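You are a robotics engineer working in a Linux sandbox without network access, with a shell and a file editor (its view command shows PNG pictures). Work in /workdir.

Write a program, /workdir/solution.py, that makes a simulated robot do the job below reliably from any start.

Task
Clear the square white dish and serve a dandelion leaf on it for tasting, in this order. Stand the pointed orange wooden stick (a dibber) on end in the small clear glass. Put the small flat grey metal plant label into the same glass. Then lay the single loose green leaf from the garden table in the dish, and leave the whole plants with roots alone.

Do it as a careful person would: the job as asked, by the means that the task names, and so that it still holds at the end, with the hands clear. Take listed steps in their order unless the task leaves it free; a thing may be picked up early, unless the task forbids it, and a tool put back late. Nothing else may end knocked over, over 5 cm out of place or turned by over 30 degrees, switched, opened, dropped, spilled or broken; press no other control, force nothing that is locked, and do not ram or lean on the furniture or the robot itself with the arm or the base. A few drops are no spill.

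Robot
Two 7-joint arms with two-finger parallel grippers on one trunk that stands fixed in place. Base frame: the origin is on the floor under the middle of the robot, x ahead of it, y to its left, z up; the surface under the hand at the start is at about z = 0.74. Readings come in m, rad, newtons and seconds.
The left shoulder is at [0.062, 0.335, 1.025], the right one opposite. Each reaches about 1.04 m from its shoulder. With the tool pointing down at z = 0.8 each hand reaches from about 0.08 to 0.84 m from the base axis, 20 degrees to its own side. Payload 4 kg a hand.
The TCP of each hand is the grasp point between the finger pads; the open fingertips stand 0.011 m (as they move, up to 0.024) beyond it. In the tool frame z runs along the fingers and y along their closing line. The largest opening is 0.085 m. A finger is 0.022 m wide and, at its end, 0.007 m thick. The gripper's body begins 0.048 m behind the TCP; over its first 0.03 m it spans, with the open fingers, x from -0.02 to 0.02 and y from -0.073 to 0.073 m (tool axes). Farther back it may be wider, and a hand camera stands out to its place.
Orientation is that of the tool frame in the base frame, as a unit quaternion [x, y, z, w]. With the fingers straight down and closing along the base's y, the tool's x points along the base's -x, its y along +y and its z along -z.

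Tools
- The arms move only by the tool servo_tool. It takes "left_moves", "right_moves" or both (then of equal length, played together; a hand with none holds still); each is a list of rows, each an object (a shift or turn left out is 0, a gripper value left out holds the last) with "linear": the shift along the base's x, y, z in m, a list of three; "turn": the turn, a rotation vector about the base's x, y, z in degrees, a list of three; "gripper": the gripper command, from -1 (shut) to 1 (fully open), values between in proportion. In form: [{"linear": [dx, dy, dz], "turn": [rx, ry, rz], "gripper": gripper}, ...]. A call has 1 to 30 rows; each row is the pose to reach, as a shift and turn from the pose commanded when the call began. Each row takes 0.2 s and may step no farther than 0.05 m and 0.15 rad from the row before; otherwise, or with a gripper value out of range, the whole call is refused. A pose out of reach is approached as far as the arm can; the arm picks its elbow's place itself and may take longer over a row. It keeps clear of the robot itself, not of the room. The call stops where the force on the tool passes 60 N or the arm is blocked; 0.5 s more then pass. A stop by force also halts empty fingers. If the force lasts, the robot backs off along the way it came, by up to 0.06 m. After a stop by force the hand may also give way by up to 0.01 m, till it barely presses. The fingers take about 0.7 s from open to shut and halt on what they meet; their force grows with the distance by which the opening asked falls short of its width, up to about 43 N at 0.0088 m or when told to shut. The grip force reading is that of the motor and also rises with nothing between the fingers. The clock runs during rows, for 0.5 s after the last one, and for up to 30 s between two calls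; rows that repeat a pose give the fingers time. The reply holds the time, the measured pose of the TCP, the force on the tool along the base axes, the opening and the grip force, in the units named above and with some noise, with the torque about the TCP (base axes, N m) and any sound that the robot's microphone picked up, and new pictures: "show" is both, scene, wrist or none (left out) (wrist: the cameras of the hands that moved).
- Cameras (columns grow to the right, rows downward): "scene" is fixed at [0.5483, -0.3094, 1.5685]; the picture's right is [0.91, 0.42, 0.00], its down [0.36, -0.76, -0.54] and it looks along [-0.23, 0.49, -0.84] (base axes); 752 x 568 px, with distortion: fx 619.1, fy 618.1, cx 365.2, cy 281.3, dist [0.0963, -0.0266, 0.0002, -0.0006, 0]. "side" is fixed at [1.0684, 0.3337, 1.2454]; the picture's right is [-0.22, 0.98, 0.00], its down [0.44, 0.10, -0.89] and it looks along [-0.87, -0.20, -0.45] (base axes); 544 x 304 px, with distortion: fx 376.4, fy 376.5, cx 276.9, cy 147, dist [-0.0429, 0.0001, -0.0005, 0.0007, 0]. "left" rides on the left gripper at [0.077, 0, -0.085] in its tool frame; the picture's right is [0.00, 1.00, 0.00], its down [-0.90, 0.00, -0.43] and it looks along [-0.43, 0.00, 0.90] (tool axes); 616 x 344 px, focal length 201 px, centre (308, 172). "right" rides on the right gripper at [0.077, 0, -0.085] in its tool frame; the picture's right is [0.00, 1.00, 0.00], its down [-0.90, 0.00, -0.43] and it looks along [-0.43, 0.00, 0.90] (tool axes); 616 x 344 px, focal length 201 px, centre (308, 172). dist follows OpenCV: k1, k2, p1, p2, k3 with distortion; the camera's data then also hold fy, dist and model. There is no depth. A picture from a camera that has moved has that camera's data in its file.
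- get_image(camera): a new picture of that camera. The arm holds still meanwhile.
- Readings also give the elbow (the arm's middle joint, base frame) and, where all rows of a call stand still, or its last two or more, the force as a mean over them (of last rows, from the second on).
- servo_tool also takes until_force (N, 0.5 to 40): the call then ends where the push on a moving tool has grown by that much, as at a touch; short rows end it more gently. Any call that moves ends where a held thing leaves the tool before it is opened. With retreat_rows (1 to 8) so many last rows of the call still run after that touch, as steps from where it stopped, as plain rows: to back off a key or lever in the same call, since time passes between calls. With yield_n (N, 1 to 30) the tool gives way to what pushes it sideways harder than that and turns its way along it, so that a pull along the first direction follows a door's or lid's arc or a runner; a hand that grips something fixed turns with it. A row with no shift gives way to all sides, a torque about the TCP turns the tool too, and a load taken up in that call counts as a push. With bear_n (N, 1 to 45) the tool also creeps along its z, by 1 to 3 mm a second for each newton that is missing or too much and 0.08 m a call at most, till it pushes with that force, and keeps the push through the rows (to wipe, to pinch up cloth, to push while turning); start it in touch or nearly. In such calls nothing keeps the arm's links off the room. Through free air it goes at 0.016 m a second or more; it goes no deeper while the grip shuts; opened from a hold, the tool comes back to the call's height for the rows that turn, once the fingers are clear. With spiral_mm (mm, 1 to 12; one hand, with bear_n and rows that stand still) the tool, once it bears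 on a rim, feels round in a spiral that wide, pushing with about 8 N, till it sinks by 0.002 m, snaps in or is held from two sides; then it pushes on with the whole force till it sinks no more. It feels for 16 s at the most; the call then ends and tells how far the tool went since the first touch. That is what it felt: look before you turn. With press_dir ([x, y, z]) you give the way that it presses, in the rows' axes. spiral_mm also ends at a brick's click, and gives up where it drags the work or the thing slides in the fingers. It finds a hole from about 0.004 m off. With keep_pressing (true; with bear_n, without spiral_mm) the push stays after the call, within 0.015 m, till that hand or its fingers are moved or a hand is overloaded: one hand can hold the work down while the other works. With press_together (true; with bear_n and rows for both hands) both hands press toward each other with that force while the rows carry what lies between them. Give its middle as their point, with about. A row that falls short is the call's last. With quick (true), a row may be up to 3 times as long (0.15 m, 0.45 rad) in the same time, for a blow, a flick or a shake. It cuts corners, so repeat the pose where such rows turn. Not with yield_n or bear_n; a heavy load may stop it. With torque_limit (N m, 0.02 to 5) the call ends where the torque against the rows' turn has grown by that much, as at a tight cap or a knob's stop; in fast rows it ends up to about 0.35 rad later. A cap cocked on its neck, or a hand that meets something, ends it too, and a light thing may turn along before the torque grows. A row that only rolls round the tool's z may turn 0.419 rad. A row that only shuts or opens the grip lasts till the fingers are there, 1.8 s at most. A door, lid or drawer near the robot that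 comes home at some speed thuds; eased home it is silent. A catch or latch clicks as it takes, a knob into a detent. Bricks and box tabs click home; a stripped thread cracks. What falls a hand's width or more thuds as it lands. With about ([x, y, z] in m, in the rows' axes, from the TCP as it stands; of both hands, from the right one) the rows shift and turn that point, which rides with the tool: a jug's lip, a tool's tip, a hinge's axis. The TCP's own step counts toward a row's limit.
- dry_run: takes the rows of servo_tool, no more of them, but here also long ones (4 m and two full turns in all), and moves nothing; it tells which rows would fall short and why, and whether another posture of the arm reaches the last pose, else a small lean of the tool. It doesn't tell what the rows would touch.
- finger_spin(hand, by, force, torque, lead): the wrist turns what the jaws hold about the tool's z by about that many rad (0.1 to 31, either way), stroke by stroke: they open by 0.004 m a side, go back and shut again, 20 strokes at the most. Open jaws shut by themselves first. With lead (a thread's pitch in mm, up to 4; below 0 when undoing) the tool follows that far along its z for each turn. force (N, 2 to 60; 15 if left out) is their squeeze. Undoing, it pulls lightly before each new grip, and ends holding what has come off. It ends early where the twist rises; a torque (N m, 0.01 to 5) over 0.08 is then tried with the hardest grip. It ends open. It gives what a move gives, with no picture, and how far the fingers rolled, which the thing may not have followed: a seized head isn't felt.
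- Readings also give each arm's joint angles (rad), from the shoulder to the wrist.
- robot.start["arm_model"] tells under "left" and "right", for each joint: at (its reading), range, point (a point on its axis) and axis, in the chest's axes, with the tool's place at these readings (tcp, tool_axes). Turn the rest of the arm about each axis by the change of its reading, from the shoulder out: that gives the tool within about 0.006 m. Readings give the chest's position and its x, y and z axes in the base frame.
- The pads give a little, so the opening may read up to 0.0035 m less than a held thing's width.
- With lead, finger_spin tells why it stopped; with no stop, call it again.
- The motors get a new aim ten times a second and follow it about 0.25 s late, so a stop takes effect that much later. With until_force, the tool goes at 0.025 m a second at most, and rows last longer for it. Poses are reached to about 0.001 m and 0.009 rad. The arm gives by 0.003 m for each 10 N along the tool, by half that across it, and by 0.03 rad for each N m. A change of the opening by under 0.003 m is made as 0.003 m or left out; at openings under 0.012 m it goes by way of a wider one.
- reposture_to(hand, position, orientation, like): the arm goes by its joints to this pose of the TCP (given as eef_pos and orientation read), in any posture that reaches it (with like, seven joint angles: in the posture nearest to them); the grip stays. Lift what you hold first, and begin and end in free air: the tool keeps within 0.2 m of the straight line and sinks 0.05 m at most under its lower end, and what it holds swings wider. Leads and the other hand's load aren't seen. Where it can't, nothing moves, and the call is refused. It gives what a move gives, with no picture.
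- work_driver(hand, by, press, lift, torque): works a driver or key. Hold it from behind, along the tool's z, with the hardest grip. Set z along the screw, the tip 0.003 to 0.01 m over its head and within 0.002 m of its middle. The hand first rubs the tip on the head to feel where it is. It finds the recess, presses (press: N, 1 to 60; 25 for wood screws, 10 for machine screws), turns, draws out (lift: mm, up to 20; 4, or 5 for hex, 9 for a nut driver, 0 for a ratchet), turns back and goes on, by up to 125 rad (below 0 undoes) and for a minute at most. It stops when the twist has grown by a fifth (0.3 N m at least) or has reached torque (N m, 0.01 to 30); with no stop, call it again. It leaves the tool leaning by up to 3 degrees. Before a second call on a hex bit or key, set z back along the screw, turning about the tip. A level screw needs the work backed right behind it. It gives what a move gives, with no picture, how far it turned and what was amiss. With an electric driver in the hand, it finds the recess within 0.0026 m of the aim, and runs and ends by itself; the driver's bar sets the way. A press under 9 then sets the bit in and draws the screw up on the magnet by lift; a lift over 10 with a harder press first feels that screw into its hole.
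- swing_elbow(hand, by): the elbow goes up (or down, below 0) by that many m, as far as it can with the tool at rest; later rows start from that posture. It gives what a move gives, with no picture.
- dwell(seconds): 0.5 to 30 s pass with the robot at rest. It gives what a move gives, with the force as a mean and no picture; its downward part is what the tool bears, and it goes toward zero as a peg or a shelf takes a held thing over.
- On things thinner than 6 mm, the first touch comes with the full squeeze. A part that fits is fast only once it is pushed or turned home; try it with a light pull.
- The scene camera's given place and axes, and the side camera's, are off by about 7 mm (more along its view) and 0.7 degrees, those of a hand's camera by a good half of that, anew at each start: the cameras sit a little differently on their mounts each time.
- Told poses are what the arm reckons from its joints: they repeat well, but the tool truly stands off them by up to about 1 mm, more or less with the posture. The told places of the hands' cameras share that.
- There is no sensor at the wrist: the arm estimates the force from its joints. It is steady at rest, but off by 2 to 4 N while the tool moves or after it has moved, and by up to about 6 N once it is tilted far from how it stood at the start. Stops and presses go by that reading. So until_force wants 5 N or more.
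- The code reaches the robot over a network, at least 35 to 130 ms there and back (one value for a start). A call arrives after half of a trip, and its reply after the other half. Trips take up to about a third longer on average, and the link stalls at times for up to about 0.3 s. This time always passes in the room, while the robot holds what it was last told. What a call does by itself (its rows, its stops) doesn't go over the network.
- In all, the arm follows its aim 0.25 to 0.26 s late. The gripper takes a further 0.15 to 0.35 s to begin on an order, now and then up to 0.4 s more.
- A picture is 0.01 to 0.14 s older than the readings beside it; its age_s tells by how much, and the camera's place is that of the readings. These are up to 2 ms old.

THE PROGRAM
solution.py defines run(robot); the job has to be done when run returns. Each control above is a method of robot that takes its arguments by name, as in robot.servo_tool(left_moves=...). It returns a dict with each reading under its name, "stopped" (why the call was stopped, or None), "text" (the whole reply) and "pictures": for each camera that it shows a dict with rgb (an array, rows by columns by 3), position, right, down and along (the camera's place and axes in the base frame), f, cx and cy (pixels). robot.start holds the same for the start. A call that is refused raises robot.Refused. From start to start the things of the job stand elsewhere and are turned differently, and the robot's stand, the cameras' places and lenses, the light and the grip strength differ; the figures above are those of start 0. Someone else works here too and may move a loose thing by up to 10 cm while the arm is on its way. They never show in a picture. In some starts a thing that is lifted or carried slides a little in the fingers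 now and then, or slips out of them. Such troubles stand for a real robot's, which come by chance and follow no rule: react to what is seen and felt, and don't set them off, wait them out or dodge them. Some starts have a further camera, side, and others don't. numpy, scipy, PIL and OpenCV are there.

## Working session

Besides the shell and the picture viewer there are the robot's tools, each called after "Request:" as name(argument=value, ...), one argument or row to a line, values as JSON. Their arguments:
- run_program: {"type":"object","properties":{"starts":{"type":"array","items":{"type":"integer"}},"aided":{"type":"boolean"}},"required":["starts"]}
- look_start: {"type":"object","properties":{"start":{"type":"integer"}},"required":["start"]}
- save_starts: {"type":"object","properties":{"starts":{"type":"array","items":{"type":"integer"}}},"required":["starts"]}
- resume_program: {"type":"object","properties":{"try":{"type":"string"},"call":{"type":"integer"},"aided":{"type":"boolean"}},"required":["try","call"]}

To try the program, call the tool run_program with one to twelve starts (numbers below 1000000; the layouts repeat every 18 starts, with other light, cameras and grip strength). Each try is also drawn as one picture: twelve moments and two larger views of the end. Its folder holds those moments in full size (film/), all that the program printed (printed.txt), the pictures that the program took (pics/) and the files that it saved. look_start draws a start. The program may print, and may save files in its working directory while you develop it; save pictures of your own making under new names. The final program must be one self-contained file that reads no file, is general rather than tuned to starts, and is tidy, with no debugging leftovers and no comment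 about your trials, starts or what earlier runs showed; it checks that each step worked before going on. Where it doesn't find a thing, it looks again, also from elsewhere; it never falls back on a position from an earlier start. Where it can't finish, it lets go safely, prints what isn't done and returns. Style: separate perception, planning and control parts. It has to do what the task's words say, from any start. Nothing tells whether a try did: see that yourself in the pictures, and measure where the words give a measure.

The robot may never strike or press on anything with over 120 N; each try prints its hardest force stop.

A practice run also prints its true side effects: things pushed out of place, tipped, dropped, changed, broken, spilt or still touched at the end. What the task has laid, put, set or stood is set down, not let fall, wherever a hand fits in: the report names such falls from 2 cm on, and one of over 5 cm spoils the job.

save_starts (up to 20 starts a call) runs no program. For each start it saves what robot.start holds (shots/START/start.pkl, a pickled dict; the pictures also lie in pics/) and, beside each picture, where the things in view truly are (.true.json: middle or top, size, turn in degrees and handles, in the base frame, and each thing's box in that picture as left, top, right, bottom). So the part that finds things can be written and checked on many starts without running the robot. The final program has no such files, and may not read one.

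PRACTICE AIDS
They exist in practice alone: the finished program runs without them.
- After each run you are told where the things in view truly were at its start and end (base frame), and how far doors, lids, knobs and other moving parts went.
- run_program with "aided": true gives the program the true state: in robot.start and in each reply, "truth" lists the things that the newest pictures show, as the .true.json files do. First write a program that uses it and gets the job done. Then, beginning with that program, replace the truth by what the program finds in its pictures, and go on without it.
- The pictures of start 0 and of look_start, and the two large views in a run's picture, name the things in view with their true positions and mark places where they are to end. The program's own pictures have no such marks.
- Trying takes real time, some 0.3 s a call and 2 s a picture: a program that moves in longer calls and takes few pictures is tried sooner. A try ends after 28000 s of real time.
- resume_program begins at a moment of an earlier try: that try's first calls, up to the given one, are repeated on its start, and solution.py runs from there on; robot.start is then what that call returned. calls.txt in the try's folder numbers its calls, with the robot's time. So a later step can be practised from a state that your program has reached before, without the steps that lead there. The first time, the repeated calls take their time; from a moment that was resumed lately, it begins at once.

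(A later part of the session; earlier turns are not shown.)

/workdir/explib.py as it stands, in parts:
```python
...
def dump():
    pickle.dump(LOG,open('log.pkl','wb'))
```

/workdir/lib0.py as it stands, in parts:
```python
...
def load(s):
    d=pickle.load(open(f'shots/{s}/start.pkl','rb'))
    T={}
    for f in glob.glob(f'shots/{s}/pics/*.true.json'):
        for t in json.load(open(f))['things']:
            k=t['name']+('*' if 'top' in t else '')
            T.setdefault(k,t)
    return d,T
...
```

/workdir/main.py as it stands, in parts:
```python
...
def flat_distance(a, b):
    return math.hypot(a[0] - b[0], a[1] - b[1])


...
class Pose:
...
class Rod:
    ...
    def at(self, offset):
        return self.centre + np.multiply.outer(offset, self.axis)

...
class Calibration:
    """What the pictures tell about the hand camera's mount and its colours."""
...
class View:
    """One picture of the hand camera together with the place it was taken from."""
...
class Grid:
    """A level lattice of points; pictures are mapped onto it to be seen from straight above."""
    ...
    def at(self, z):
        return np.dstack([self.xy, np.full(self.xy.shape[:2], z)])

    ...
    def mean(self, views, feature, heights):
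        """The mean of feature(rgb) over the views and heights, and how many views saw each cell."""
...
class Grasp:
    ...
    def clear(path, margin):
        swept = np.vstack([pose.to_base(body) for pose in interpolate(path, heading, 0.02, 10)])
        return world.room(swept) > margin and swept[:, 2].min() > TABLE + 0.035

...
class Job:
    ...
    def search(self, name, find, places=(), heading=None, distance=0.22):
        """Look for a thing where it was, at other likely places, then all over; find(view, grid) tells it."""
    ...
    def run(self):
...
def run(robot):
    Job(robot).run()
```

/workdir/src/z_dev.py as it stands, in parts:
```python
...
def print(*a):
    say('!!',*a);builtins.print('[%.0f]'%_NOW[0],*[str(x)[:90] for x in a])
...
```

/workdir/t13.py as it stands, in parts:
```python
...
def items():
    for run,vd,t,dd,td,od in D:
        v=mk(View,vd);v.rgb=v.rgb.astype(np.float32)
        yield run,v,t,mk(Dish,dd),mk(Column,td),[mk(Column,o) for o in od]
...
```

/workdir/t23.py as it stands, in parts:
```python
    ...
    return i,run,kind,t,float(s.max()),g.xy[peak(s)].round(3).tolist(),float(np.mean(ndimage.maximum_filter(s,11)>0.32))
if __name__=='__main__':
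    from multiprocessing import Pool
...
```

```bash
cd /workdir; sed -n 1420,1690p main.py
```

```text
        return dish

    def glass_in(self, view, grid):
        (centre, score), = glass_candidates([view], grid, self.world.obstacles, 1, self.world.glass)
        return Column(centre, GLASS_RADIUS, GLASS_RIM) if score > 0.46 else None

    def locate_glass(self, places=(), heading=None, distance=0.22):
        """Find the glass from above; tells whether it is where it was."""
        world, before = self.world, self.world.glass
        world.glass = self.search("glass", self.glass_in, places, heading, distance)
        if world.standing:
            world.standing.centre += world.glass.centre - before.centre
        return before and flat_distance(before.centre, world.glass.centre) < 0.004

    def hover_over_glass(self, plan, held):
        """Bring the held thing to the start of a way into the glass, afresh if the glass has moved."""
        world, confirmed = self.world, False
        for _ in range(4):
            poses = self.approach(plan(world, held, self.hand.heading), "the glass")
            glass = self.glass_in(self.view(), Grid(world.glass.centre[:2], 0.14, 0.001))
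            self.check_load()
            if confirmed or glass and flat_distance(glass.centre, world.glass.centre) < 0.004:
                return poses
            confirmed = self.locate_glass(distance=0.27)
        raise Setback("the glass does not stay where it is seen")

    def inspect_glass(self):
        """Look at the glass from above and from two sides, and note how the dibber stands in it."""
        world = self.world
        self.locate_glass(heading=self.lean, distance=0.27)
        views = [self.last_view]
        for side in (-45, 45):
            views.append(self.look_at(world.glass.centre + 0.04 * UP, self.lean + side, 0.22, 25))
        world.standing = find_standing_dibber(views, world.glass)
        return views

    # ---- The dibber ----

    def find_dibber(self, view, grid):
        self.track_dish(view)
        return find_lying_dibber([view], grid, self.world.dish)

    def grasp_dibber(self, plan):
        hand = self.hand
        grasp = self.close_in("dibber", self.find_dibber, plan, DIBBER_OPENING)
        self.carry_out([grasp.pose.backed(0.025)], step=0.015)
        self.feel([grasp.pose])
        hand.clamp()
        held = centred(grasp.thing.into(hand.pose))
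        self.take_up(rod_points(held, DIBBER_LENGTH), 0.005)
        if hand.width > 0.021 or not hand.pose.near(grasp.pose, 0.005, 3):
            raise Setback("the fingers do not sit well on the dibber")
        self.carry_out([hand.pose.shifted(0.05 * UP)], step=0.015)
        return grasp, held

    def perch_dibber(self):
        """Move the dibber from where the fingers cannot get at its shaft."""
        grasp, _ = self.grasp_dibber(dibber_holds)
        over, lay = self.approach(dibber_perches(self.world, grasp), "the dish's rim")
        self.feel([lay])
        self.release(DIBBER_OPENING)
        self.carry_out([over], step=0.015)

    def pick_dibber(self):
        world = self.world
        for _ in range(2):
            last = self.seen.get("dibber")
            dibber = self.search("dibber", self.find_dibber, [world.dish.centre, world.glass.centre],
                                 last and yaw_of(last.axis) % 360)
            if self.within_reach(dibber_grasps(world, dibber)):
                break
            self.perch_dibber()
        return self.grasp_dibber(dibber_grasps)[1]

    def stand_dibber(self):
        held = self.pick_dibber()
        _, inside, stand, clear = self.hover_over_glass(dibber_stands, held)
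        self.lean = stand.heading()
        if self.feel([inside], 0.005) and not self.hand.pose.near(inside, 0.005, 3):
            raise Setback("the dibber meets something on its way into the glass")
        if not self.feel([stand.shifted(0.01 * UP), stand.shifted(0.002 * UP)], 0.001, beyond=0.009):
            raise Setback("the dibber does not meet the glass's floor")
        self.world.standing = held.out_of(self.hand.pose)
        self.release(0.03)
        self.carry_out([clear], step=0.015)

    def dibber_is_in(self):
        self.glass_views = self.inspect_glass()
        return bool(self.world.standing)

    # ---- The label ----

    def find_label(self, view, grid):
        world = self.world
        self.track_dish(view)
        return find_lying_label(view, grid, world.top, world.dish, world.obstacles + [world.glass])

    def drag_label(self):
        """Draw the label away from what leaves the fingers no room beside it."""
        hand = self.hand
        _, press, goal = self.approach(label_drags(self.world, self.seen["label"]), "the label", 0.0)
        self.set_fingers_down(press)
        self.carry_out([hand.pose.shifted(goal.pos - press.pos - 0.001 * UP)], step=0.004)
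        self.carry_out([hand.pose.shifted(0.04 * UP)], step=0.015)

    def pinch_label(self, grasp):
        """The pads get hardly a millimetre of the flat label's ends, so they bear on the ground while they close."""
        hand = self.hand
        self.set_fingers_down(grasp.pose, PINCH_PRESS)
        hand.grip(LABEL_LENGTH - 0.004, 2)
        hand.press(-PINCH_PRESS - 0.002)
        self.take_up(rod_points(grasp.thing.into(hand.pose), LABEL_LENGTH), LABEL_LENGTH - 0.002)

    def grasp_label(self, grasp):
        """Close on the leaning label's edges, no harder than it takes to hold it."""
        hand = self.hand
        self.carry_out([grasp.pose.shifted((grasp.hover.pos - grasp.pose.pos) / 2)], step=0.015)
        self.feel([grasp.pose])
        hand.clamp((0.007, 0.002))
        if hand.width > LABEL_WIDTH + 0.002:
            raise Setback("the fingers do not close on the label")
        held = centred(grasp.thing.into(hand.pose))
        self.take_up(rod_points(held, LABEL_LENGTH), LABEL_WIDTH - 0.0015)
        return held

    def perch_label(self, plan, take, width):
        """Take the label in the best way that it allows, and lay it across the dish's rim."""
        hand, world = self.hand, self.world
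        grasp = self.close_in("label", self.find_label, plan, width)
        perches = [poses for poses in label_perches(world, grasp, width)[:6] if hand.reaches(poses)]
        if not perches:
            raise Setback("there is no place on the rim for the label")
        over, lay = perches[0]
        take(grasp)
        if world.dish.outside(grasp.thing.centre) < 0 and lay.near(hand.pose, 0.09, 35):
            self.carry_out([Pose(at_height(hand.pose.pos, max(hand.pose.pos[2] + 0.008, lay.pos[2])), hand.pose.rot),
                            lay], step=0.012)
        else:
            self.carry_out([hand.pose.shifted(0.04 * UP)], step=0.015)
            self.check_load()
            over, lay = self.approach(perches, "the dish's rim")
            self.carry_out([lay], step=0.012)
        self.release(width)
        self.carry_out([over], step=0.015)

    def pick_label(self):
        """Take the label by a raised end; one that has none within reach is first laid across the rim."""
        hand, world = self.hand, self.world
        for _ in range(7):
            self.label_gone = self.label_lifted
            label = self.search("label", self.find_label, [world.dish.centre, world.glass.centre], 170)
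            self.label_gone = self.label_lifted = False
            leaning = abs(elevation_of(label.axis)) > 8
            if leaning and self.within_reach(label_grasps(world, label)):
                break
            if leaning and self.within_reach(label_holds(world, label)):
                self.perch_label(label_holds, self.grasp_label, LABEL_OPENING)
            elif not leaning and self.within_reach(label_pinches(world, label)):
                self.perch_label(label_pinches, self.pinch_label, LABEL_SPAN)
            else:
                self.drag_label()
        else:
            raise Setback("the label does not come to lie where it can be taken")
        held = self.grasp_label(self.close_in("label", self.find_label, label_grasps, LABEL_OPENING))
        self.carry_out([hand.pose.shifted(0.04 * UP)], step=0.012)
        self.check_load()
        self.label_lifted = True
        return held

    def put_label(self):
        if not self.world.standing:
            raise Setback("the dibber is not seen standing in the glass")
        over, drop = self.hover_over_glass(label_drops, self.pick_label())
        if self.feel([drop], 0.004) and not self.hand.pose.near(drop, 0.015, 5):
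            raise Setback("the label meets something on its way into the glass")
        self.label_gone = True
        self.release(LABEL_RELEASE)
        self.carry_out([over], step=0.012)

    def label_is_in(self):
        """The label shows in the glass; edge on it shows faintly, which will do if it lies nowhere else."""
        world = self.world
        views = self.inspect_glass()
        clarity = label_in_glass(views, self.glass_views, world.glass)
        if not world.standing or clarity < (0.1 if self.label_gone else 0.3):
            return False
        return clarity > 0.3 or not self.find_label(views[0], Grid(world.glass.centre[:2], 0.2, 0.0015))

    # ---- The leaf ----

    def find_leaf(self, view, grid):
        return find_leaf([view], grid)

    def pick_leaf(self):
        hand, world = self.hand, self.world
        self.search("leaf", self.find_leaf, [world.dish.centre], 150, 0.25)
        grasp = self.close_in("leaf", self.find_leaf, leaf_grasps, LEAF_OPENING)
        try:
            self.set_fingers_down(grasp.pose)
            hand.clamp()
            self.take_up(np.linspace([0, 0, FINGER_TIP], [0.1, 0, 0.07], 12), 0.0005)
        except Setback:
            world.failed_pinches += (grasp.pose.pos,)
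            raise
        self.carry_out([hand.pose.shifted(0.07 * UP)], step=0.012)
        self.check_load()
        return grasp.thing.into(grasp.pose)

    def lay_leaf(self):
        hand, world = self.hand, self.world
        self.leaf_laid = False
        held = self.pick_leaf()
        for _ in range(4):
            over, lay = self.approach(leaf_lays(world, held, hand.heading), "the dish")
            self.check_load()
            planned = world.dish
            dish = self.track_dish(self.view()) or self.locate_dish()
            if flat_distance(dish.centre, planned.centre) < 0.005 and hand.pose.near(over, 0.005, 3):
                break
        else:
            raise Setback("the dish does not stay where it is seen")
        self.carry_out([lay.shifted(0.012 * UP)], step=0.012)
        self.feel([lay])
        self.seen["leaf"], self.leaf_laid = None, True
        self.release(0.02)
        self.carry_out([over], step=0.012)

    def leaf_is_in(self):
        dish = self.locate_dish()
        return self.leaf_laid and leaf_in_dish(self.last_view, dish)

    # ---- The whole ----

    def attempt(self, action):
        """Run an action; after a setback, let go safely and return None."""
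        try:
            return action()
        except (Setback, self.robot.Refused) as setback:
            print(setback)
            self.let_go()
            return None

    def accomplish(self, step, check):
        for _ in range(ATTEMPTS):
            self.attempt(step)
            if self.attempt(check):
                return True
        return False

    def run(self):
        steps = [("stand the dibber in the glass", self.stand_dibber, self.dibber_is_in),
                 ("put the label into the glass", self.put_label, self.label_is_in),
                 ("lay the leaf in the dish", self.lay_leaf, self.leaf_is_in)]
        Hand(self.robot, "right").swing_aside(RIGHT_SHOULDER, RIGHT_REST)
        done = 0
        if self.accomplish(self.survey, lambda: self.world.glass):
            while done < len(steps) and self.accomplish(*steps[done][1:]):
                done += 1
        self.rise()
        print("Not done: " + "; ".join(name for name, _, _ in steps[done:]) if steps[done:] else "The job is done.")


def run(robot):
    Job(robot).run()
```

Request:
save_starts(
  starts=[1000,1001,1002,1003,1004,1005,1006,1007,1008,1009,1010,1011,1012,1013,1014,1015,1016,1017,1018,1019],
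)

```text
shots/1000: start.pkl, pics/000_scene.true.json, pics/000_right.true.json, pics/000_left.true.json, pics/000_side.true.json
shots/1001: start.pkl, pics/000_scene.true.json, pics/000_right.true.json, pics/000_left.true.json, pics/000_side.true.json
shots/1002: start.pkl, pics/000_scene.true.json, pics/000_right.true.json, pics/000_left.true.json, pics/000_side.true.json
shots/1003: start.pkl, pics/000_scene.true.json, pics/000_right.true.json, pics/000_left.true.json, pics/000_side.true.json
shots/1004: start.pkl, pics/000_scene.true.json, pics/000_right.true.json, pics/000_left.true.json, pics/000_side.true.json
shots/1005: start.pkl, pics/000_scene.true.json, pics/000_right.true.json, pics/000_left.true.json, pics/000_side.true.json
shots/1006: start.pkl, pics/000_scene.true.json, pics/000_right.true.json, pics/000_left.true.json, pics/000_side.true.json
shots/1007: start.pkl, pics/000_scene.true.json, pics/000_right.true.json, pics/000_left.true.json, pics/000_side.true.json
shots/1008: start.pkl, pics/000_scene.true.json, pics/000_right.true.json, pics/000_left.true.json, pics/000_side.true.json
shots/1009: start.pkl, pics/000_scene.true.json, pics/000_right.true.json, pics/000_left.true.json, pics/000_side.true.json
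shots/1010: start.pkl, pics/000_scene.true.json, pics/000_right.true.json, pics/000_left.true.json, pics/000_side.true.json
shots/1011: start.pkl, pics/000_scene.true.json, pics/000_right.true.json, pics/000_left.true.json, pics/000_side.true.json
shots/1012: start.pkl, pics/000_scene.true.json, pics/000_right.true.json, pics/000_left.true.json, pics/000_side.true.json
shots/1013: start.pkl, pics/000_scene.true.json, pics/000_right.true.json, pics/000_left.true.json, pics/000_side.true.json
shots/1014: start.pkl, pics/000_scene.true.json, pics/000_right.true.json, pics/000_left.true.json, pics/000_side.true.json
shots/1015: start.pkl, pics/000_scene.true.json, pics/000_right.true.json, pics/000_left.true.json, pics/000_side.true.json
shots/1016: start.pkl, pics/000_scene.true.json, pics/000_right.true.json, pics/000_left.true.json, pics/000_side.true.json
shots/1017: start.pkl, pics/000_scene.true.json, pics/000_right.true.json, pics/000_left.true.json, pics/000_side.true.json
shots/1018: start.pkl, pics/000_scene.true.json, pics/000_right.true.json, pics/000_left.true.json, pics/000_side.true.json
shots/1019: start.pkl, pics/000_scene.true.json, pics/000_right.true.json, pics/000_left.true.json, pics/000_side.true.json
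```

```bash
cd /workdir; python - <<'E'
from PIL import Image
d='runs/062_start241/pics/000_%s.png'
im=Image.new('RGB',(1368,700))
im.paste(Image.open(d%'scene'),(0,0)); im.paste(Image.open(d%'left'),(752,0)); im.paste(Image.open(d%'right'),(752,350))
im.save('v241b.png')
E
```

```text
(no output)
```

View /workdir/v241b.png

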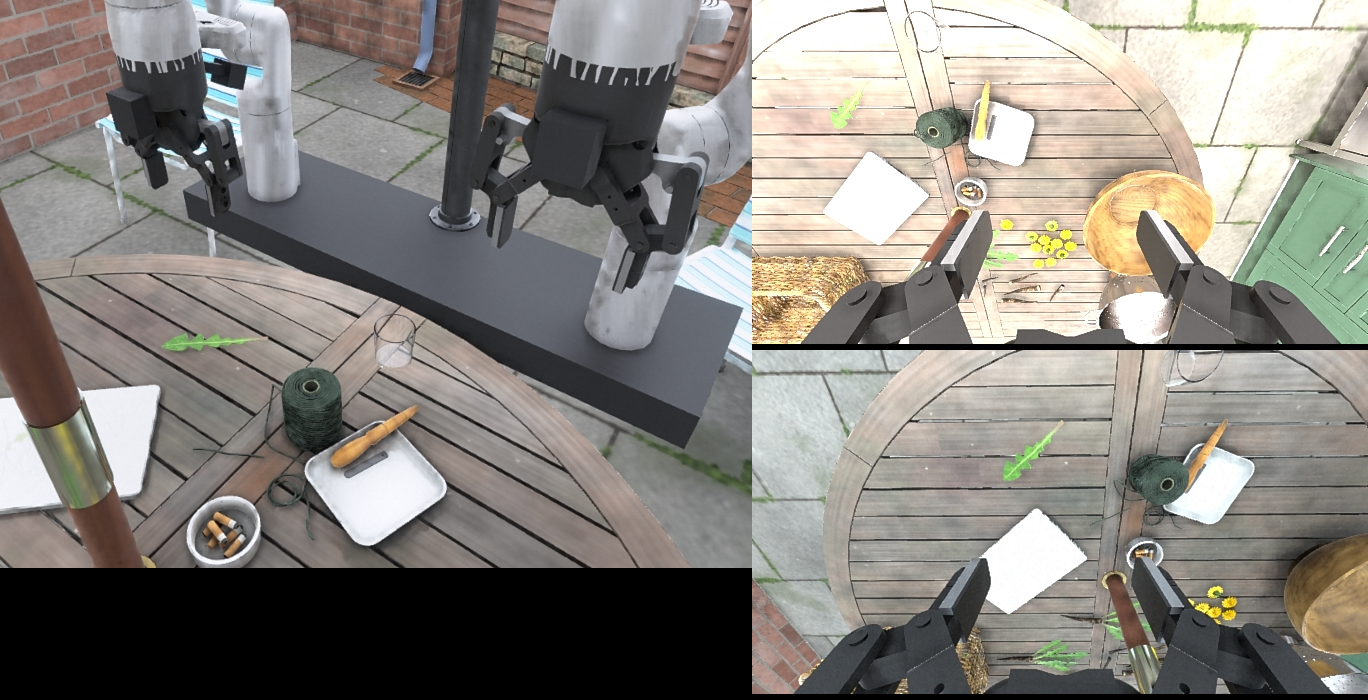

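Request:
save_starts(
  starts=[1020,1021,1022,1023,1024,1025,1026,1027,1028,1029,1030,1031,1032,1033,1034,1035,1036,1037,1038,1039],
)

```text
shots/1020: start.pkl, pics/000_scene.true.json, pics/000_right.true.json, pics/000_left.true.json, pics/000_side.true.json
shots/1021: start.pkl, pics/000_scene.true.json, pics/000_right.true.json, pics/000_left.true.json, pics/000_side.true.json
shots/1022: start.pkl, pics/000_scene.true.json, pics/000_right.true.json, pics/000_left.true.json, pics/000_side.true.json
shots/1023: start.pkl, pics/000_scene.true.json, pics/000_right.true.json, pics/000_left.true.json, pics/000_side.true.json
shots/1024: start.pkl, pics/000_scene.true.json, pics/000_right.true.json, pics/000_left.true.json, pics/000_side.true.json
shots/1025: start.pkl, pics/000_scene.true.json, pics/000_right.true.json, pics/000_left.true.json, pics/000_side.true.json
shots/1026: start.pkl, pics/000_scene.true.json, pics/000_right.true.json, pics/000_left.true.json, pics/000_side.true.json
shots/1027: start.pkl, pics/000_scene.true.json, pics/000_right.true.json, pics/000_left.true.json, pics/000_side.true.json
shots/1028: start.pkl, pics/000_scene.true.json, pics/000_right.true.json, pics/000_left.true.json, pics/000_side.true.json
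shots/1029: start.pkl, pics/000_scene.true.json, pics/000_right.true.json, pics/000_left.true.json, pics/000_side.true.json
shots/1030: start.pkl, pics/000_scene.true.json, pics/000_right.true.json, pics/000_left.true.json, pics/000_side.true.json
shots/1031: start.pkl, pics/000_scene.true.json, pics/000_right.true.json, pics/000_left.true.json, pics/000_side.true.json
shots/1032: start.pkl, pics/000_scene.true.json, pics/000_right.true.json, pics/000_left.true.json, pics/000_side.true.json
shots/1033: start.pkl, pics/000_scene.true.json, pics/000_right.true.json, pics/000_left.true.json, pics/000_side.true.json
shots/1034: start.pkl, pics/000_scene.true.json, pics/000_right.true.json, pics/000_left.true.json, pics/000_side.true.json
shots/1035: start.pkl, pics/000_scene.true.json, pics/000_right.true.json, pics/000_left.true.json, pics/000_side.true.json
shots/1036: start.pkl, pics/000_scene.true.json, pics/000_right.true.json, pics/000_left.true.json, pics/000_side.true.json
shots/1037: start.pkl, pics/000_scene.true.json, pics/000_right.true.json, pics/000_left.true.json, pics/000_side.true.json
shots/1038: start.pkl, pics/000_scene.true.json, pics/000_right.true.json, pics/000_left.true.json, pics/000_side.true.json
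shots/1039: start.pkl, pics/000_scene.true.json, pics/000_right.true.json, pics/000_left.true.json, pics/000_side.true.json
```

Request:
save_starts(
  starts=[1040,1041,1042,1043,1044,1045,1046,1047,1048,1049,1050,1051,1052,1053,1054,1055,1056,1057,1058,1059],
)

```text
shots/1040: start.pkl, pics/000_scene.true.json, pics/000_right.true.json, pics/000_left.true.json, pics/000_side.true.json
shots/1041: start.pkl, pics/000_scene.true.json, pics/000_right.true.json, pics/000_left.true.json, pics/000_side.true.json
shots/1042: start.pkl, pics/000_scene.true.json, pics/000_right.true.json, pics/000_left.true.json, pics/000_side.true.json
shots/1043: start.pkl, pics/000_scene.true.json, pics/000_right.true.json, pics/000_left.true.json, pics/000_side.true.json
shots/1044: start.pkl, pics/000_scene.true.json, pics/000_right.true.json, pics/000_left.true.json, pics/000_side.true.json
shots/1045: start.pkl, pics/000_scene.true.json, pics/000_right.true.json, pics/000_left.true.json, pics/000_side.true.json
shots/1046: start.pkl, pics/000_scene.true.json, pics/000_right.true.json, pics/000_left.true.json, pics/000_side.true.json
shots/1047: start.pkl, pics/000_scene.true.json, pics/000_right.true.json, pics/000_left.true.json, pics/000_side.true.json
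shots/1048: start.pkl, pics/000_scene.true.json, pics/000_right.true.json, pics/000_left.true.json, pics/000_side.true.json
shots/1049: start.pkl, pics/000_scene.true.json, pics/000_right.true.json, pics/000_left.true.json, pics/000_side.true.json
shots/1050: start.pkl, pics/000_scene.true.json, pics/000_right.true.json, pics/000_left.true.json, pics/000_side.true.json
shots/1051: start.pkl, pics/000_scene.true.json, pics/000_right.true.json, pics/000_left.true.json, pics/000_side.true.json
shots/1052: start.pkl, pics/000_scene.true.json, pics/000_right.true.json, pics/000_left.true.json, pics/000_side.true.json
shots/1053: start.pkl, pics/000_scene.true.json, pics/000_right.true.json, pics/000_left.true.json, pics/000_side.true.json
shots/1054: start.pkl, pics/000_scene.true.json, pics/000_right.true.json, pics/000_left.true.json, pics/000_side.true.json
shots/1055: start.pkl, pics/000_scene.true.json, pics/000_right.true.json, pics/000_left.true.json, pics/000_side.true.json
shots/1056: start.pkl, pics/000_scene.true.json, pics/000_right.true.json, pics/000_left.true.json, pics/000_side.true.json
shots/1057: start.pkl, pics/000_scene.true.json, pics/000_right.true.json, pics/000_left.true.json, pics/000_side.true.json
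shots/1058: start.pkl, pics/000_scene.true.json, pics/000_right.true.json, pics/000_left.true.json, pics/000_side.true.json
shots/1059: start.pkl, pics/000_scene.true.json, pics/000_right.true.json, pics/000_left.true.json, pics/000_side.true.json
```

Request:
save_starts(
  starts=[1060,1061,1062,1063,1064,1065,1066,1067,1068,1069,1070,1071,1072,1073,1074,1075,1076,1077,1078,1079],
)

```text
shots/1060: start.pkl, pics/000_scene.true.json, pics/000_right.true.json, pics/000_left.true.json, pics/000_side.true.json
shots/1061: start.pkl, pics/000_scene.true.json, pics/000_right.true.json, pics/000_left.true.json, pics/000_side.true.json
shots/1062: start.pkl, pics/000_scene.true.json, pics/000_right.true.json, pics/000_left.true.json, pics/000_side.true.json
shots/1063: start.pkl, pics/000_scene.true.json, pics/000_right.true.json, pics/000_left.true.json, pics/000_side.true.json
shots/1064: start.pkl, pics/000_scene.true.json, pics/000_right.true.json, pics/000_left.true.json, pics/000_side.true.json
shots/1065: start.pkl, pics/000_scene.true.json, pics/000_right.true.json, pics/000_left.true.json, pics/000_side.true.json
shots/1066: start.pkl, pics/000_scene.true.json, pics/000_right.true.json, pics/000_left.true.json, pics/000_side.true.json
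shots/1067: start.pkl, pics/000_scene.true.json, pics/000_right.true.json, pics/000_left.true.json, pics/000_side.true.json
shots/1068: start.pkl, pics/000_scene.true.json, pics/000_right.true.json, pics/000_left.true.json, pics/000_side.true.json
shots/1069: start.pkl, pics/000_scene.true.json, pics/000_right.true.json, pics/000_left.true.json, pics/000_side.true.json
shots/1070: start.pkl, pics/000_scene.true.json, pics/000_right.true.json, pics/000_left.true.json, pics/000_side.true.json
shots/1071: start.pkl, pics/000_scene.true.json, pics/000_right.true.json, pics/000_left.true.json, pics/000_side.true.json
shots/1072: start.pkl, pics/000_scene.true.json, pics/000_right.true.json, pics/000_left.true.json, pics/000_side.true.json
shots/1073: start.pkl, pics/000_scene.true.json, pics/000_right.true.json, pics/000_left.true.json, pics/000_side.true.json
shots/1074: start.pkl, pics/000_scene.true.json, pics/000_right.true.json, pics/000_left.true.json, pics/000_side.true.json
shots/1075: start.pkl, pics/000_scene.true.json, pics/000_right.true.json, pics/000_left.true.json, pics/000_side.true.json
shots/1076: start.pkl, pics/000_scene.true.json, pics/000_right.true.json, pics/000_left.true.json, pics/000_side.true.json
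shots/1077: start.pkl, pics/000_scene.true.json, pics/000_right.true.json, pics/000_left.true.json, pics/000_side.true.json
shots/1078: start.pkl, pics/000_scene.true.json, pics/000_right.true.json, pics/000_left.true.json, pics/000_side.true.json
shots/1079: start.pkl, pics/000_scene.true.json, pics/000_right.true.json, pics/000_left.true.json, pics/000_side.true.json
```

Request:
save_starts(
  starts=[1080,1081,1082,1083,1084,1085,1086,1087,1088,1089,1090,1091,1092,1093,1094,1095,1096,1097,1098,1099],
)

```text
shots/1080: start.pkl, pics/000_scene.true.json, pics/000_right.true.json, pics/000_left.true.json, pics/000_side.true.json
shots/1081: start.pkl, pics/000_scene.true.json, pics/000_right.true.json, pics/000_left.true.json, pics/000_side.true.json
shots/1082: start.pkl, pics/000_scene.true.json, pics/000_right.true.json, pics/000_left.true.json, pics/000_side.true.json
shots/1083: start.pkl, pics/000_scene.true.json, pics/000_right.true.json, pics/000_left.true.json, pics/000_side.true.json
shots/1084: start.pkl, pics/000_scene.true.json, pics/000_right.true.json, pics/000_left.true.json, pics/000_side.true.json
shots/1085: start.pkl, pics/000_scene.true.json, pics/000_right.true.json, pics/000_left.true.json, pics/000_side.true.json
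shots/1086: start.pkl, pics/000_scene.true.json, pics/000_right.true.json, pics/000_left.true.json, pics/000_side.true.json
shots/1087: start.pkl, pics/000_scene.true.json, pics/000_right.true.json, pics/000_left.true.json, pics/000_side.true.json
shots/1088: start.pkl, pics/000_scene.true.json, pics/000_right.true.json, pics/000_left.true.json, pics/000_side.true.json
shots/1089: start.pkl, pics/000_scene.true.json, pics/000_right.true.json, pics/000_left.true.json, pics/000_side.true.json
shots/1090: start.pkl, pics/000_scene.true.json, pics/000_right.true.json, pics/000_left.true.json, pics/000_side.true.json
shots/1091: start.pkl, pics/000_scene.true.json, pics/000_right.true.json, pics/000_left.true.json, pics/000_side.true.json
shots/1092: start.pkl, pics/000_scene.true.json, pics/000_right.true.json, pics/000_left.true.json, pics/000_side.true.json
shots/1093: start.pkl, pics/000_scene.true.json, pics/000_right.true.json, pics/000_left.true.json, pics/000_side.true.json
shots/1094: start.pkl, pics/000_scene.true.json, pics/000_right.true.json, pics/000_left.true.json, pics/000_side.true.json
shots/1095: start.pkl, pics/000_scene.true.json, pics/000_right.true.json, pics/000_left.true.json, pics/000_side.true.json
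shots/1096: start.pkl, pics/000_scene.true.json, pics/000_right.true.json, pics/000_left.true.json, pics/000_side.true.json
shots/1097: start.pkl, pics/000_scene.true.json, pics/000_right.true.json, pics/000_left.true.json, pics/000_side.true.json
shots/1098: start.pkl, pics/000_scene.true.json, pics/000_right.true.json, pics/000_left.true.json, pics/000_side.true.json
shots/1099: start.pkl, pics/000_scene.true.json, pics/000_right.true.json, pics/000_left.true.json, pics/000_side.true.json
```

```bash
cd /workdir; cat > ex2.py <<'E'
import glob, json, re, numpy as np, cv2
from PIL import Image
import main as M
def stats(png):
    j=json.load(open(png[:-4]+'.json'))
    rgb=np.array(Image.open(png).convert('RGB')).astype(np.float32)
    A=np.array([j['right'],j['down'],j['along']]); P=np.array(j['position'])
    pts=M.Grid((0.62,0.05),(0.2,0.3),0.004).at(0.74).reshape(-1,3)
    l=(pts-P)@A.T; px=(l[:,:2]/l[:,2:]*j['f']+[j['cx'],j['cy']]).astype(int)
    ok=(l[:,2]>0)&(px[:,0]>0)&(px[:,0]<rgb.shape[1])&(px[:,1]>0)&(px[:,1]<rgb.shape[0]*0.58)
    v=rgb[px[ok,1],px[ok,0]]
    return (np.median(v,0) if len(v)>100 else None), np.median(rgb.mean(-1)), rgb.mean(), (rgb.min(-1)>250).mean()
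for cam in ('left','right'):
  res={}
  for f in glob.glob('shots/*/pics/000_%s.png'%cam)+glob.glob('runs/*/pics/000_%s.png'%cam):
    s=int(re.search(r'(?:shots/|start)(\d+)',f).group(1))
    if s in res: continue
    r=stats(f)
    if r[0] is not None: res[s]=r
  o=sorted(res,key=lambda s:res[s][0].mean())
  print(cam,len(o))
  for s in o[:5]+o[-7:]: print(s,s%18,res[s][0],np.round(res[s][1:],2))
  print(np.percentile([res[s][0].mean() for s in o],[0,5,25,50,75,95,100]).round())
E
python ex2.py
```

```text
left 210
218 2 [103.  88.  70.] [90.   86.66  0.  ]
112 4 [104.  93.  80.] [93.33 89.02  0.  ]
12 12 [100.  95.  85.] [91.33 87.91  0.  ]
1005 15 [110.  97.  81.] [97.   93.86  0.  ]
202 4 [111.  96.  81.] [97.   92.33  0.  ]
1020 12 [163. 147. 132.] [1.4267e+02 1.3411e+02 3.0000e-02]
1037 11 [166. 149. 130.] [1.4767e+02 1.4081e+02 4.0000e-02]
1053 9 [168. 152. 132.] [1.5033e+02 1.4334e+02 4.0000e-02]
201 3 [162. 153. 144.] [1.4400e+02 1.3526e+02 4.0000e-02]
221 5 [174. 153. 133.] [1.4933e+02 1.4164e+02 3.0000e-02]
1039 13 [178. 157. 139.] [1.5600e+02 1.4694e+02 3.0000e-02]
241 7 [231. 212. 192.] [2.1800e+02 1.9806e+02 1.4000e-01]
[ 87. 100. 111. 118. 130. 145. 212.]
right 210
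17 17 [89. 81. 71.] [84.   79.45  0.  ]
245 11 [100.  90.  76.] [97.   93.83  0.  ]
1015 7 [98. 92. 81.] [93.67 90.68  0.  ]
125 17 [102.  91.  81.] [95.67 89.71  0.  ]
223 7 [101.  95.  87.] [103.67  98.53   0.  ]
233 17 [175. 152. 128.] [1.5900e+02 1.4664e+02 3.0000e-02]
1041 15 [176. 158. 141.] [1.7267e+02 1.6337e+02 3.0000e-02]
1039 13 [177. 159. 143.] [1.6400e+02 1.5701e+02 4.0000e-02]
1098 0 [179. 164. 148.] [1.7100e+02 1.5839e+02 3.0000e-02]
1085 5 [204. 164. 130.] [1.7100e+02 1.5729e+02 2.0000e-02]
1065 3 [185. 169. 148.] [1.6533e+02 1.5213e+02 2.0000e-02]
210 12 [192. 175. 154.] [1.7900e+02 1.6423e+02 2.0000e-02]
[ 80.  99. 110. 120. 132. 150. 174.]
```

```bash
cd /workdir; cat rp.py; cat ed.py; ls runs | grep -E "^0(5[5-9]|6)" | tr '\n' ' '; ls -la runs/060_start230; nproc; cat src/b1_camera.py | head -5; grep -n "def tints" src/*.py
```

```text
from main import *
import json,glob,sys
from PIL import Image
def jview(path,cal,width=0.085):
    p=json.load(open(path+'.json'));p['rgb']=np.array(Image.open(path+'.png').convert('RGB'))
    C=np.array([[0,1,0],[-0.9026,0,-0.4305],[-0.4305,0,0.9026]])
    A=np.array([p['right'],p['down'],p['along']])
    rot=Rotation.from_matrix(A.T@C).as_matrix()
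    return View(p,Pose(np.array(p['position'])-rot@LENS,rot),width,cal)
def survey_of(d,n=7):
    fs=sorted(glob.glob(d+'/pics/*_left.png'))[1:]
    cal=Calibration(np.zeros(3),np.zeros(3),np.ones(3))
    V=[jview(f[:-4],cal) for f in fs[:n]]
    cal=calibrate(V,cal);w=World([]);w.top=find_table(V);w.dish=find_dish(V);w.obstacles=find_obstacles(V,w.top,w.dish)
    return cal,w,V,fs
import glob
def rep(old,new,count=1):
    hits=[f for f in glob.glob('/workdir/src/[a-ez]*.py') if old in open(f).read()]
    assert len(hits)==1,(hits,old[:70])
    s=open(hits[0]).read();assert count==0 or s.count(old)==count,(s.count(old),old[:70])
    open(hits[0],'w').write(s.replace(old,new))
def between(a,b,new):
    hits=[f for f in glob.glob('/workdir/src/[a-e]*.py') if a in open(f).read()]
    assert len(hits)==1,(hits,a)
    s=open(hits[0]).read();i=s.index(a);j=s.index(b,i+1) if b else len(s)
    open(hits[0],'w').write(s[:i]+new+s[j:])
055_start203 055_start219 055_start220 056_start216 056_start220 057_start221 057_start222 057_start223 057_start224 057_start225 057_start226 057_start227 057_start228 057_start229 058_start200 058_start224 058_start229 059_start200 059_start201 059_start206 059_start211 059_start223 059_start224 059_start227 059_start229 060_start230 060_start231 060_start232 060_start233 060_start234 060_start235 060_start236 060_start237 060_start238 060_start239 061_start221 061_start223 061_start226 061_start230 061_start232 061_start237 062_start240 062_start241 062_start242 062_start243 062_start244 062_start245 062_start246 062_start247 062_start248 062_start249 062_start250 062_start251 total 21172
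drwxr-xr-x   4 agent agent     4096 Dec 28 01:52 .
drwxr-xr-x 192 agent agent     4096 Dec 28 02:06 ..
-rw-r--r--   1 agent agent     2667 Jan  1  1970 calls.txt
drwxr-xr-x   2 agent agent     4096 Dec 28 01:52 film
-rw-r--r--   1 agent agent  1730090 Jan  1  1970 film.png
-rw-r--r--   1 agent agent 19826588 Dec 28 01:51 log.pkl
-rw-r--r--   1 agent agent     5899 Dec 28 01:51 out.txt
drwxr-xr-x   2 agent agent     4096 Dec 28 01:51 pics
-rw-r--r--   1 agent agent       23 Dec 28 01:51 printed.txt
-rw-r--r--   1 agent agent    83000 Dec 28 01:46 solution.py
2

# ---- The hand's shape, in the tool frame ----

FULL_OPENING = 0.085
FINGER_TIP = 0.024
src/b2_detect.py:4:def tints(rgb):
```

```bash
cd /workdir; cp main.py ref_main.py; cp -r src src_bak6; mkdir -p cases; cat > mkcases.py <<'E'
import pickle, sys, copy, numpy as np
import ref_main as R
class Fake:
    class Refused(Exception): pass
    def __init__(s,log): s.log=log;s.i=1;s.start=log[0][2]
    def __getattr__(s,name):
        def call(**k):
            n,_,r=s.log[s.i];s.i+=1
            assert n==name,(n,name,s.i)
            return r
        return call
NAMES=['calibrate','find_table','find_dish','find_obstacles','find_lying_dibber','find_leaf','glass_candidates','find_standing_dibber','find_lying_label','label_in_glass','leaf_in_dish']
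pics=[];cases=[];D=[0]
def enc(a):
    if isinstance(a,R.View):
        for i,p in enumerate(pics):
            if p[0] is a.picture: return ('V',i)
        pics.append((a.picture,a.pose.pos,a.pose.rot,a.width));return ('V',len(pics)-1)
    if isinstance(a,R.Grid): return ('G',a.xy[a.xy.shape[0]//2,a.xy.shape[1]//2],(np.array(a.xy.shape[:2])//2)*a.cell,a.cell)
    if isinstance(a,(list,tuple)): return ('L',[enc(x) for x in a])
    if hasattr(a,'__dataclass_fields__'): return ('D',type(a).__name__,copy.deepcopy(vars(a)))
    return ('X',a)
def watch(n):
    f=getattr(R,n)
    def g(*a):
        e=[enc(x) for x in a] if not D[0] else None
        D[0]+=1
        try:r=f(*a)
        finally:D[0]-=1
        if not D[0]:cases.append((n,e,enc(r)))
        return r
    setattr(R,n,g)
for n in NAMES:watch(n)
for d in sys.argv[1:]:
    pics.clear();cases.clear()
    try:R.run(Fake(pickle.load(open('runs/%s/log.pkl'%d,'rb'))))
    except Exception as e:print('diverged',d,repr(e)[:80])
    pickle.dump((pics,cases),open('cases/%s.pkl'%d,'wb'));print(d,len(pics),len(cases))
E
(python mkcases.py 060_start230 060_start231 060_start232 060_start233 060_start234 057_start221 &  python mkcases.py 060_start235 060_start236 060_start237 060_start238 060_start239 057_start227; wait)
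```

```text
The job is done.
060_start230 26 32
The job is done.
060_start231 26 32
The job is done.
060_start232 26 34
The job is done.
060_start233 26 32
a move was cut short: stopped in row 6 (left hand): the held thing left the tool; the commanded pose is now the measured one
The job is done.
060_start234 29 37
a move was cut short: the arm fell short
diverged 057_start221 AssertionError(('dry_run', 'servo_tool', 111))
057_start221 23 28
The job is done.
060_start235 26 34
The job is done.
060_start236 26 32
The job is done.
060_start237 26 34
The job is done.
060_start238 26 32
a move was cut short: stopped in row 5 (left hand): the held thing left the tool; the commanded pose is now the measured one
a move was cut short: stopped in row 4 (left hand): the held thing left the tool; the commanded pose is now the measured one
a move was cut short: stopped in row 5 (left hand): the held thing left the tool; the commanded pose is now the measured one
a move was cut short: stopped in row 5 (left hand): the held thing left the tool; the commanded pose is now the measured one
The job is done.
060_start239 48 59
a move was cut short: the arm fell short
diverged 057_start227 AssertionError(('dry_run', 'servo_tool', 110))
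057_start227 23 28
```

```bash
cd /workdir; cat > tc.py <<'E'
import pickle, sys, glob, importlib, numpy as np, cv2
from multiprocessing import Pool
cv2.setNumThreads(1)
M=importlib.import_module(sys.argv[1])
TARGETS={'n':None,'x':(223,204,185),'c':(204,164,130),'b':(192,175,154),'k':(180,185,190),'d':(80,72,62)}
def one(job):
    f,tg=job
    pics,cases=pickle.load(open(f,'rb'))
    gains=[c for c in cases if c[0]=='calibrate'][0][2][2]['gains']
    k=np.ones(3) if TARGETS[tg] is None else np.array(TARGETS[tg])/(M.WOOD/gains)
    cal=[M.Calibration(np.zeros(3),np.zeros(3),np.ones(3))];V={}
    def dec(a):
        if a[0]=='V':
            if a[1] not in V:
                p,pos,rot,w=pics[a[1]];p=dict(p);p['rgb']=np.clip(p['rgb']*k,0,255).round().astype(np.uint8)
                V[a[1]]=M.View(p,M.Pose(pos,rot),w,cal[0])
            return V[a[1]]
        if a[0]=='G':return M.Grid(a[1],a[2],a[3])
        if a[0]=='L':return [dec(x) for x in a[1]]
        if a[0]=='D':return getattr(M,a[1])(**a[2])
        return a[1]
    out=[];worst={}
    def note(n,e,lim,i,extra=''):
        worst[n]=max(worst.get(n,0),e)
        if e>lim:out.append('%s#%d %.1f%s'%(n,i,e,extra))
    for i,(n,args,ref) in enumerate(cases):
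        ref=dec(ref);r=getattr(M,n)(*[dec(a) for a in args]);s=n.replace('find_','')
        if n=='calibrate':
            cal[0]=r;note('cal',1000*np.linalg.norm(r.shift-ref.shift),1.5,i);note('gain',100*np.abs(r.gains*k/ref.gains-1).max(),2,i)
        elif n=='find_obstacles':
            for c in ref:
                e=min([1000*M.flat_distance(c.centre,d.centre) for d in r if d.radius==c.radius]+[999]);note('obst%.0f'%(1000*c.radius),e,10,i)
            if len(r)>len(ref):out.append('extra obstacle')
        elif n=='glass_candidates':
            if len(ref)>1:note('gsurvey',min(1000*M.flat_distance(ref[0][0],c) for c,_ in r),6,i)
            elif ref[0][1]>0.46:
                note('glass',1000*M.flat_distance(ref[0][0],r[0][0]),2.2,i);note('-gscore',100*(0.6-r[0][1]),14,i,'(ref %.2f)'%ref[0][1])
        elif n=='label_in_glass':note('-lig',100*(0.5-r),20,i,'(ref %.2f)'%ref)
        elif n=='leaf_in_dish':note('lid',float(r!=ref),0.5,i)
        elif (r is None)!=(ref is None):out.append('%s#%d %s'%(s,i,'MISSED' if r is None else 'extra'))
        elif r is not None:
            note(s,1000*np.linalg.norm(r.centre-ref.centre),{'table':20,'leaf':6,'standing_dibber':3}.get(s,1.5),i)
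            if hasattr(r,'axis'):
                c=r.axis@ref.axis;note(s+'_ang',np.degrees(np.arccos(min(1,abs(c) if 'label' in s else c))),4,i)
    return f,tg,out,worst
if __name__=='__main__':
    fs=sorted(glob.glob('cases/*.pkl'))[:int(sys.argv[3]) if len(sys.argv)>3 else 99]
    with Pool(2) as P:
        for tg in sys.argv[2]:
            W={}
            for f,tg,out,w in P.imap(one,[(f,tg) for f in fs]):
                if out:print(tg,f[-7:-4],'; '.join(out)[:330],flush=True)
                for n in w:W.setdefault(n,[]).append(w[n])
            print('==',tg,' '.join('%s %.1f'%(n,np.median(v)) for n,v in W.items()),flush=True)
E
time python tc.py ref_main xc 4; python - <<'E'
from PIL import Image
import numpy as np
a=np.array(Image.open('/workdir/runs/062_start241/pics/017_left.png').convert('RGB'))
print('dish',a[50,340],a[70,330],a[30,350],a[90,345]);print('label',a[75,371],a[85,368]);print('dibber',a[70,388],a[80,385],a[110,375],a[125,369]);print('wood',a[20,200],a[130,300],a[60,280],a[200,300]); print('leaf',a[100,585],a[115,560],a[90,600])
E
```

```text
x 221 table#1 142.7; dish#2 MISSED; lying_dibber#4 MISSED; leaf_ang#5 6.1; lying_dibber#9 MISSED; lying_label#16 189.1; lying_label_ang#16 74.9; lying_label#18 MISSED; lying_label#20 MISSED; lying_label#22 MISSED; leaf_ang#27 4.7
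x 227 table#1 147.7; dish#2 MISSED; lying_dibber#4 MISSED; leaf_ang#5 5.2; lying_dibber#9 MISSED; lying_dibber#11 MISSED; lying_label#16 MISSED; lying_label#18 191.5; lying_label_ang#18 78.9; lying_label#20 MISSED; lying_label#22 MISSED
x 230 table#1 139.5; dish#2 MISSED; lying_dibber#4 MISSED; leaf_ang#5 4.7; lying_dibber#9 MISSED; lying_dibber#11 MISSED; lying_label#16 MISSED; lying_label#18 MISSED; lying_label#20 MISSED; lying_label#22 MISSED; leaf#27 6.0; leaf_ang#27 4.4; leaf#28 22.9; leaf_ang#28 8.0
x 231 table#1 143.7; dish#2 MISSED; lying_dibber#4 MISSED; leaf_ang#5 6.4; lying_dibber#9 MISSED; lying_dibber#11 MISSED; lying_label#16 MISSED; lying_label#18 MISSED; lying_label#20 MISSED; lying_label#22 MISSED; leaf_ang#27 5.3; leaf_ang#28 4.7
== x cal 0.1 gain 0.1 table 143.2 obst36 0.0 obst140 0.0 obst40 1.5 obst24 0.0 leaf 5.5 leaf_ang 6.3 gsurvey 0.0 glass 1.2 -gscore 0.0 dish 0.3 lying_dibber 0.4 lying_dibber_ang 0.4 standing_dibber 0.5 standing_dibber_ang 0.3 lying_label 190.3 lying_label_ang 76.9 -lig 9.2 lid 0.0
c 221 dish#2 MISSED; lying_dibber#4 MISSED; lying_dibber#9 MISSED
c 227 dish#2 MISSED; lying_dibber#4 MISSED; lying_dibber#9 MISSED
c 230 dish#2 MISSED; lying_dibber#4 MISSED; lying_dibber#9 MISSED
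c 231 dish#2 MISSED; lying_dibber#4 MISSED; lying_dibber#9 MISSED; lying_dibber#11 MISSED
== c cal 0.0 gain 0.1 table 2.3 obst36 0.0 obst140 0.0 obst40 0.0 obst24 0.0 leaf 1.4 leaf_ang 0.8 gsurvey 0.0 glass 0.0 -gscore 0.0 dish 0.2 lying_dibber 0.1 lying_dibber_ang 0.0 standing_dibber 0.3 standing_dibber_ang 0.2 lying_label 0.2 lying_label_ang 0.2 -lig 8.6 lid 0.0
dish [255 255 255] [255 255 255] [255 255 255] [255 255 255]
label [182 178 178] [176 172 171]
dibber [254 254 157] [255 255 156] [255 255 177] [255 255 155]
wood [219 202 187] [254 232 209] [231 208 189] [254 254 255]
leaf [222 254 154] [234 251 165] [227 252 159]
real	1m17.097s
user	2m19.515s
sys	0m1.521s
```

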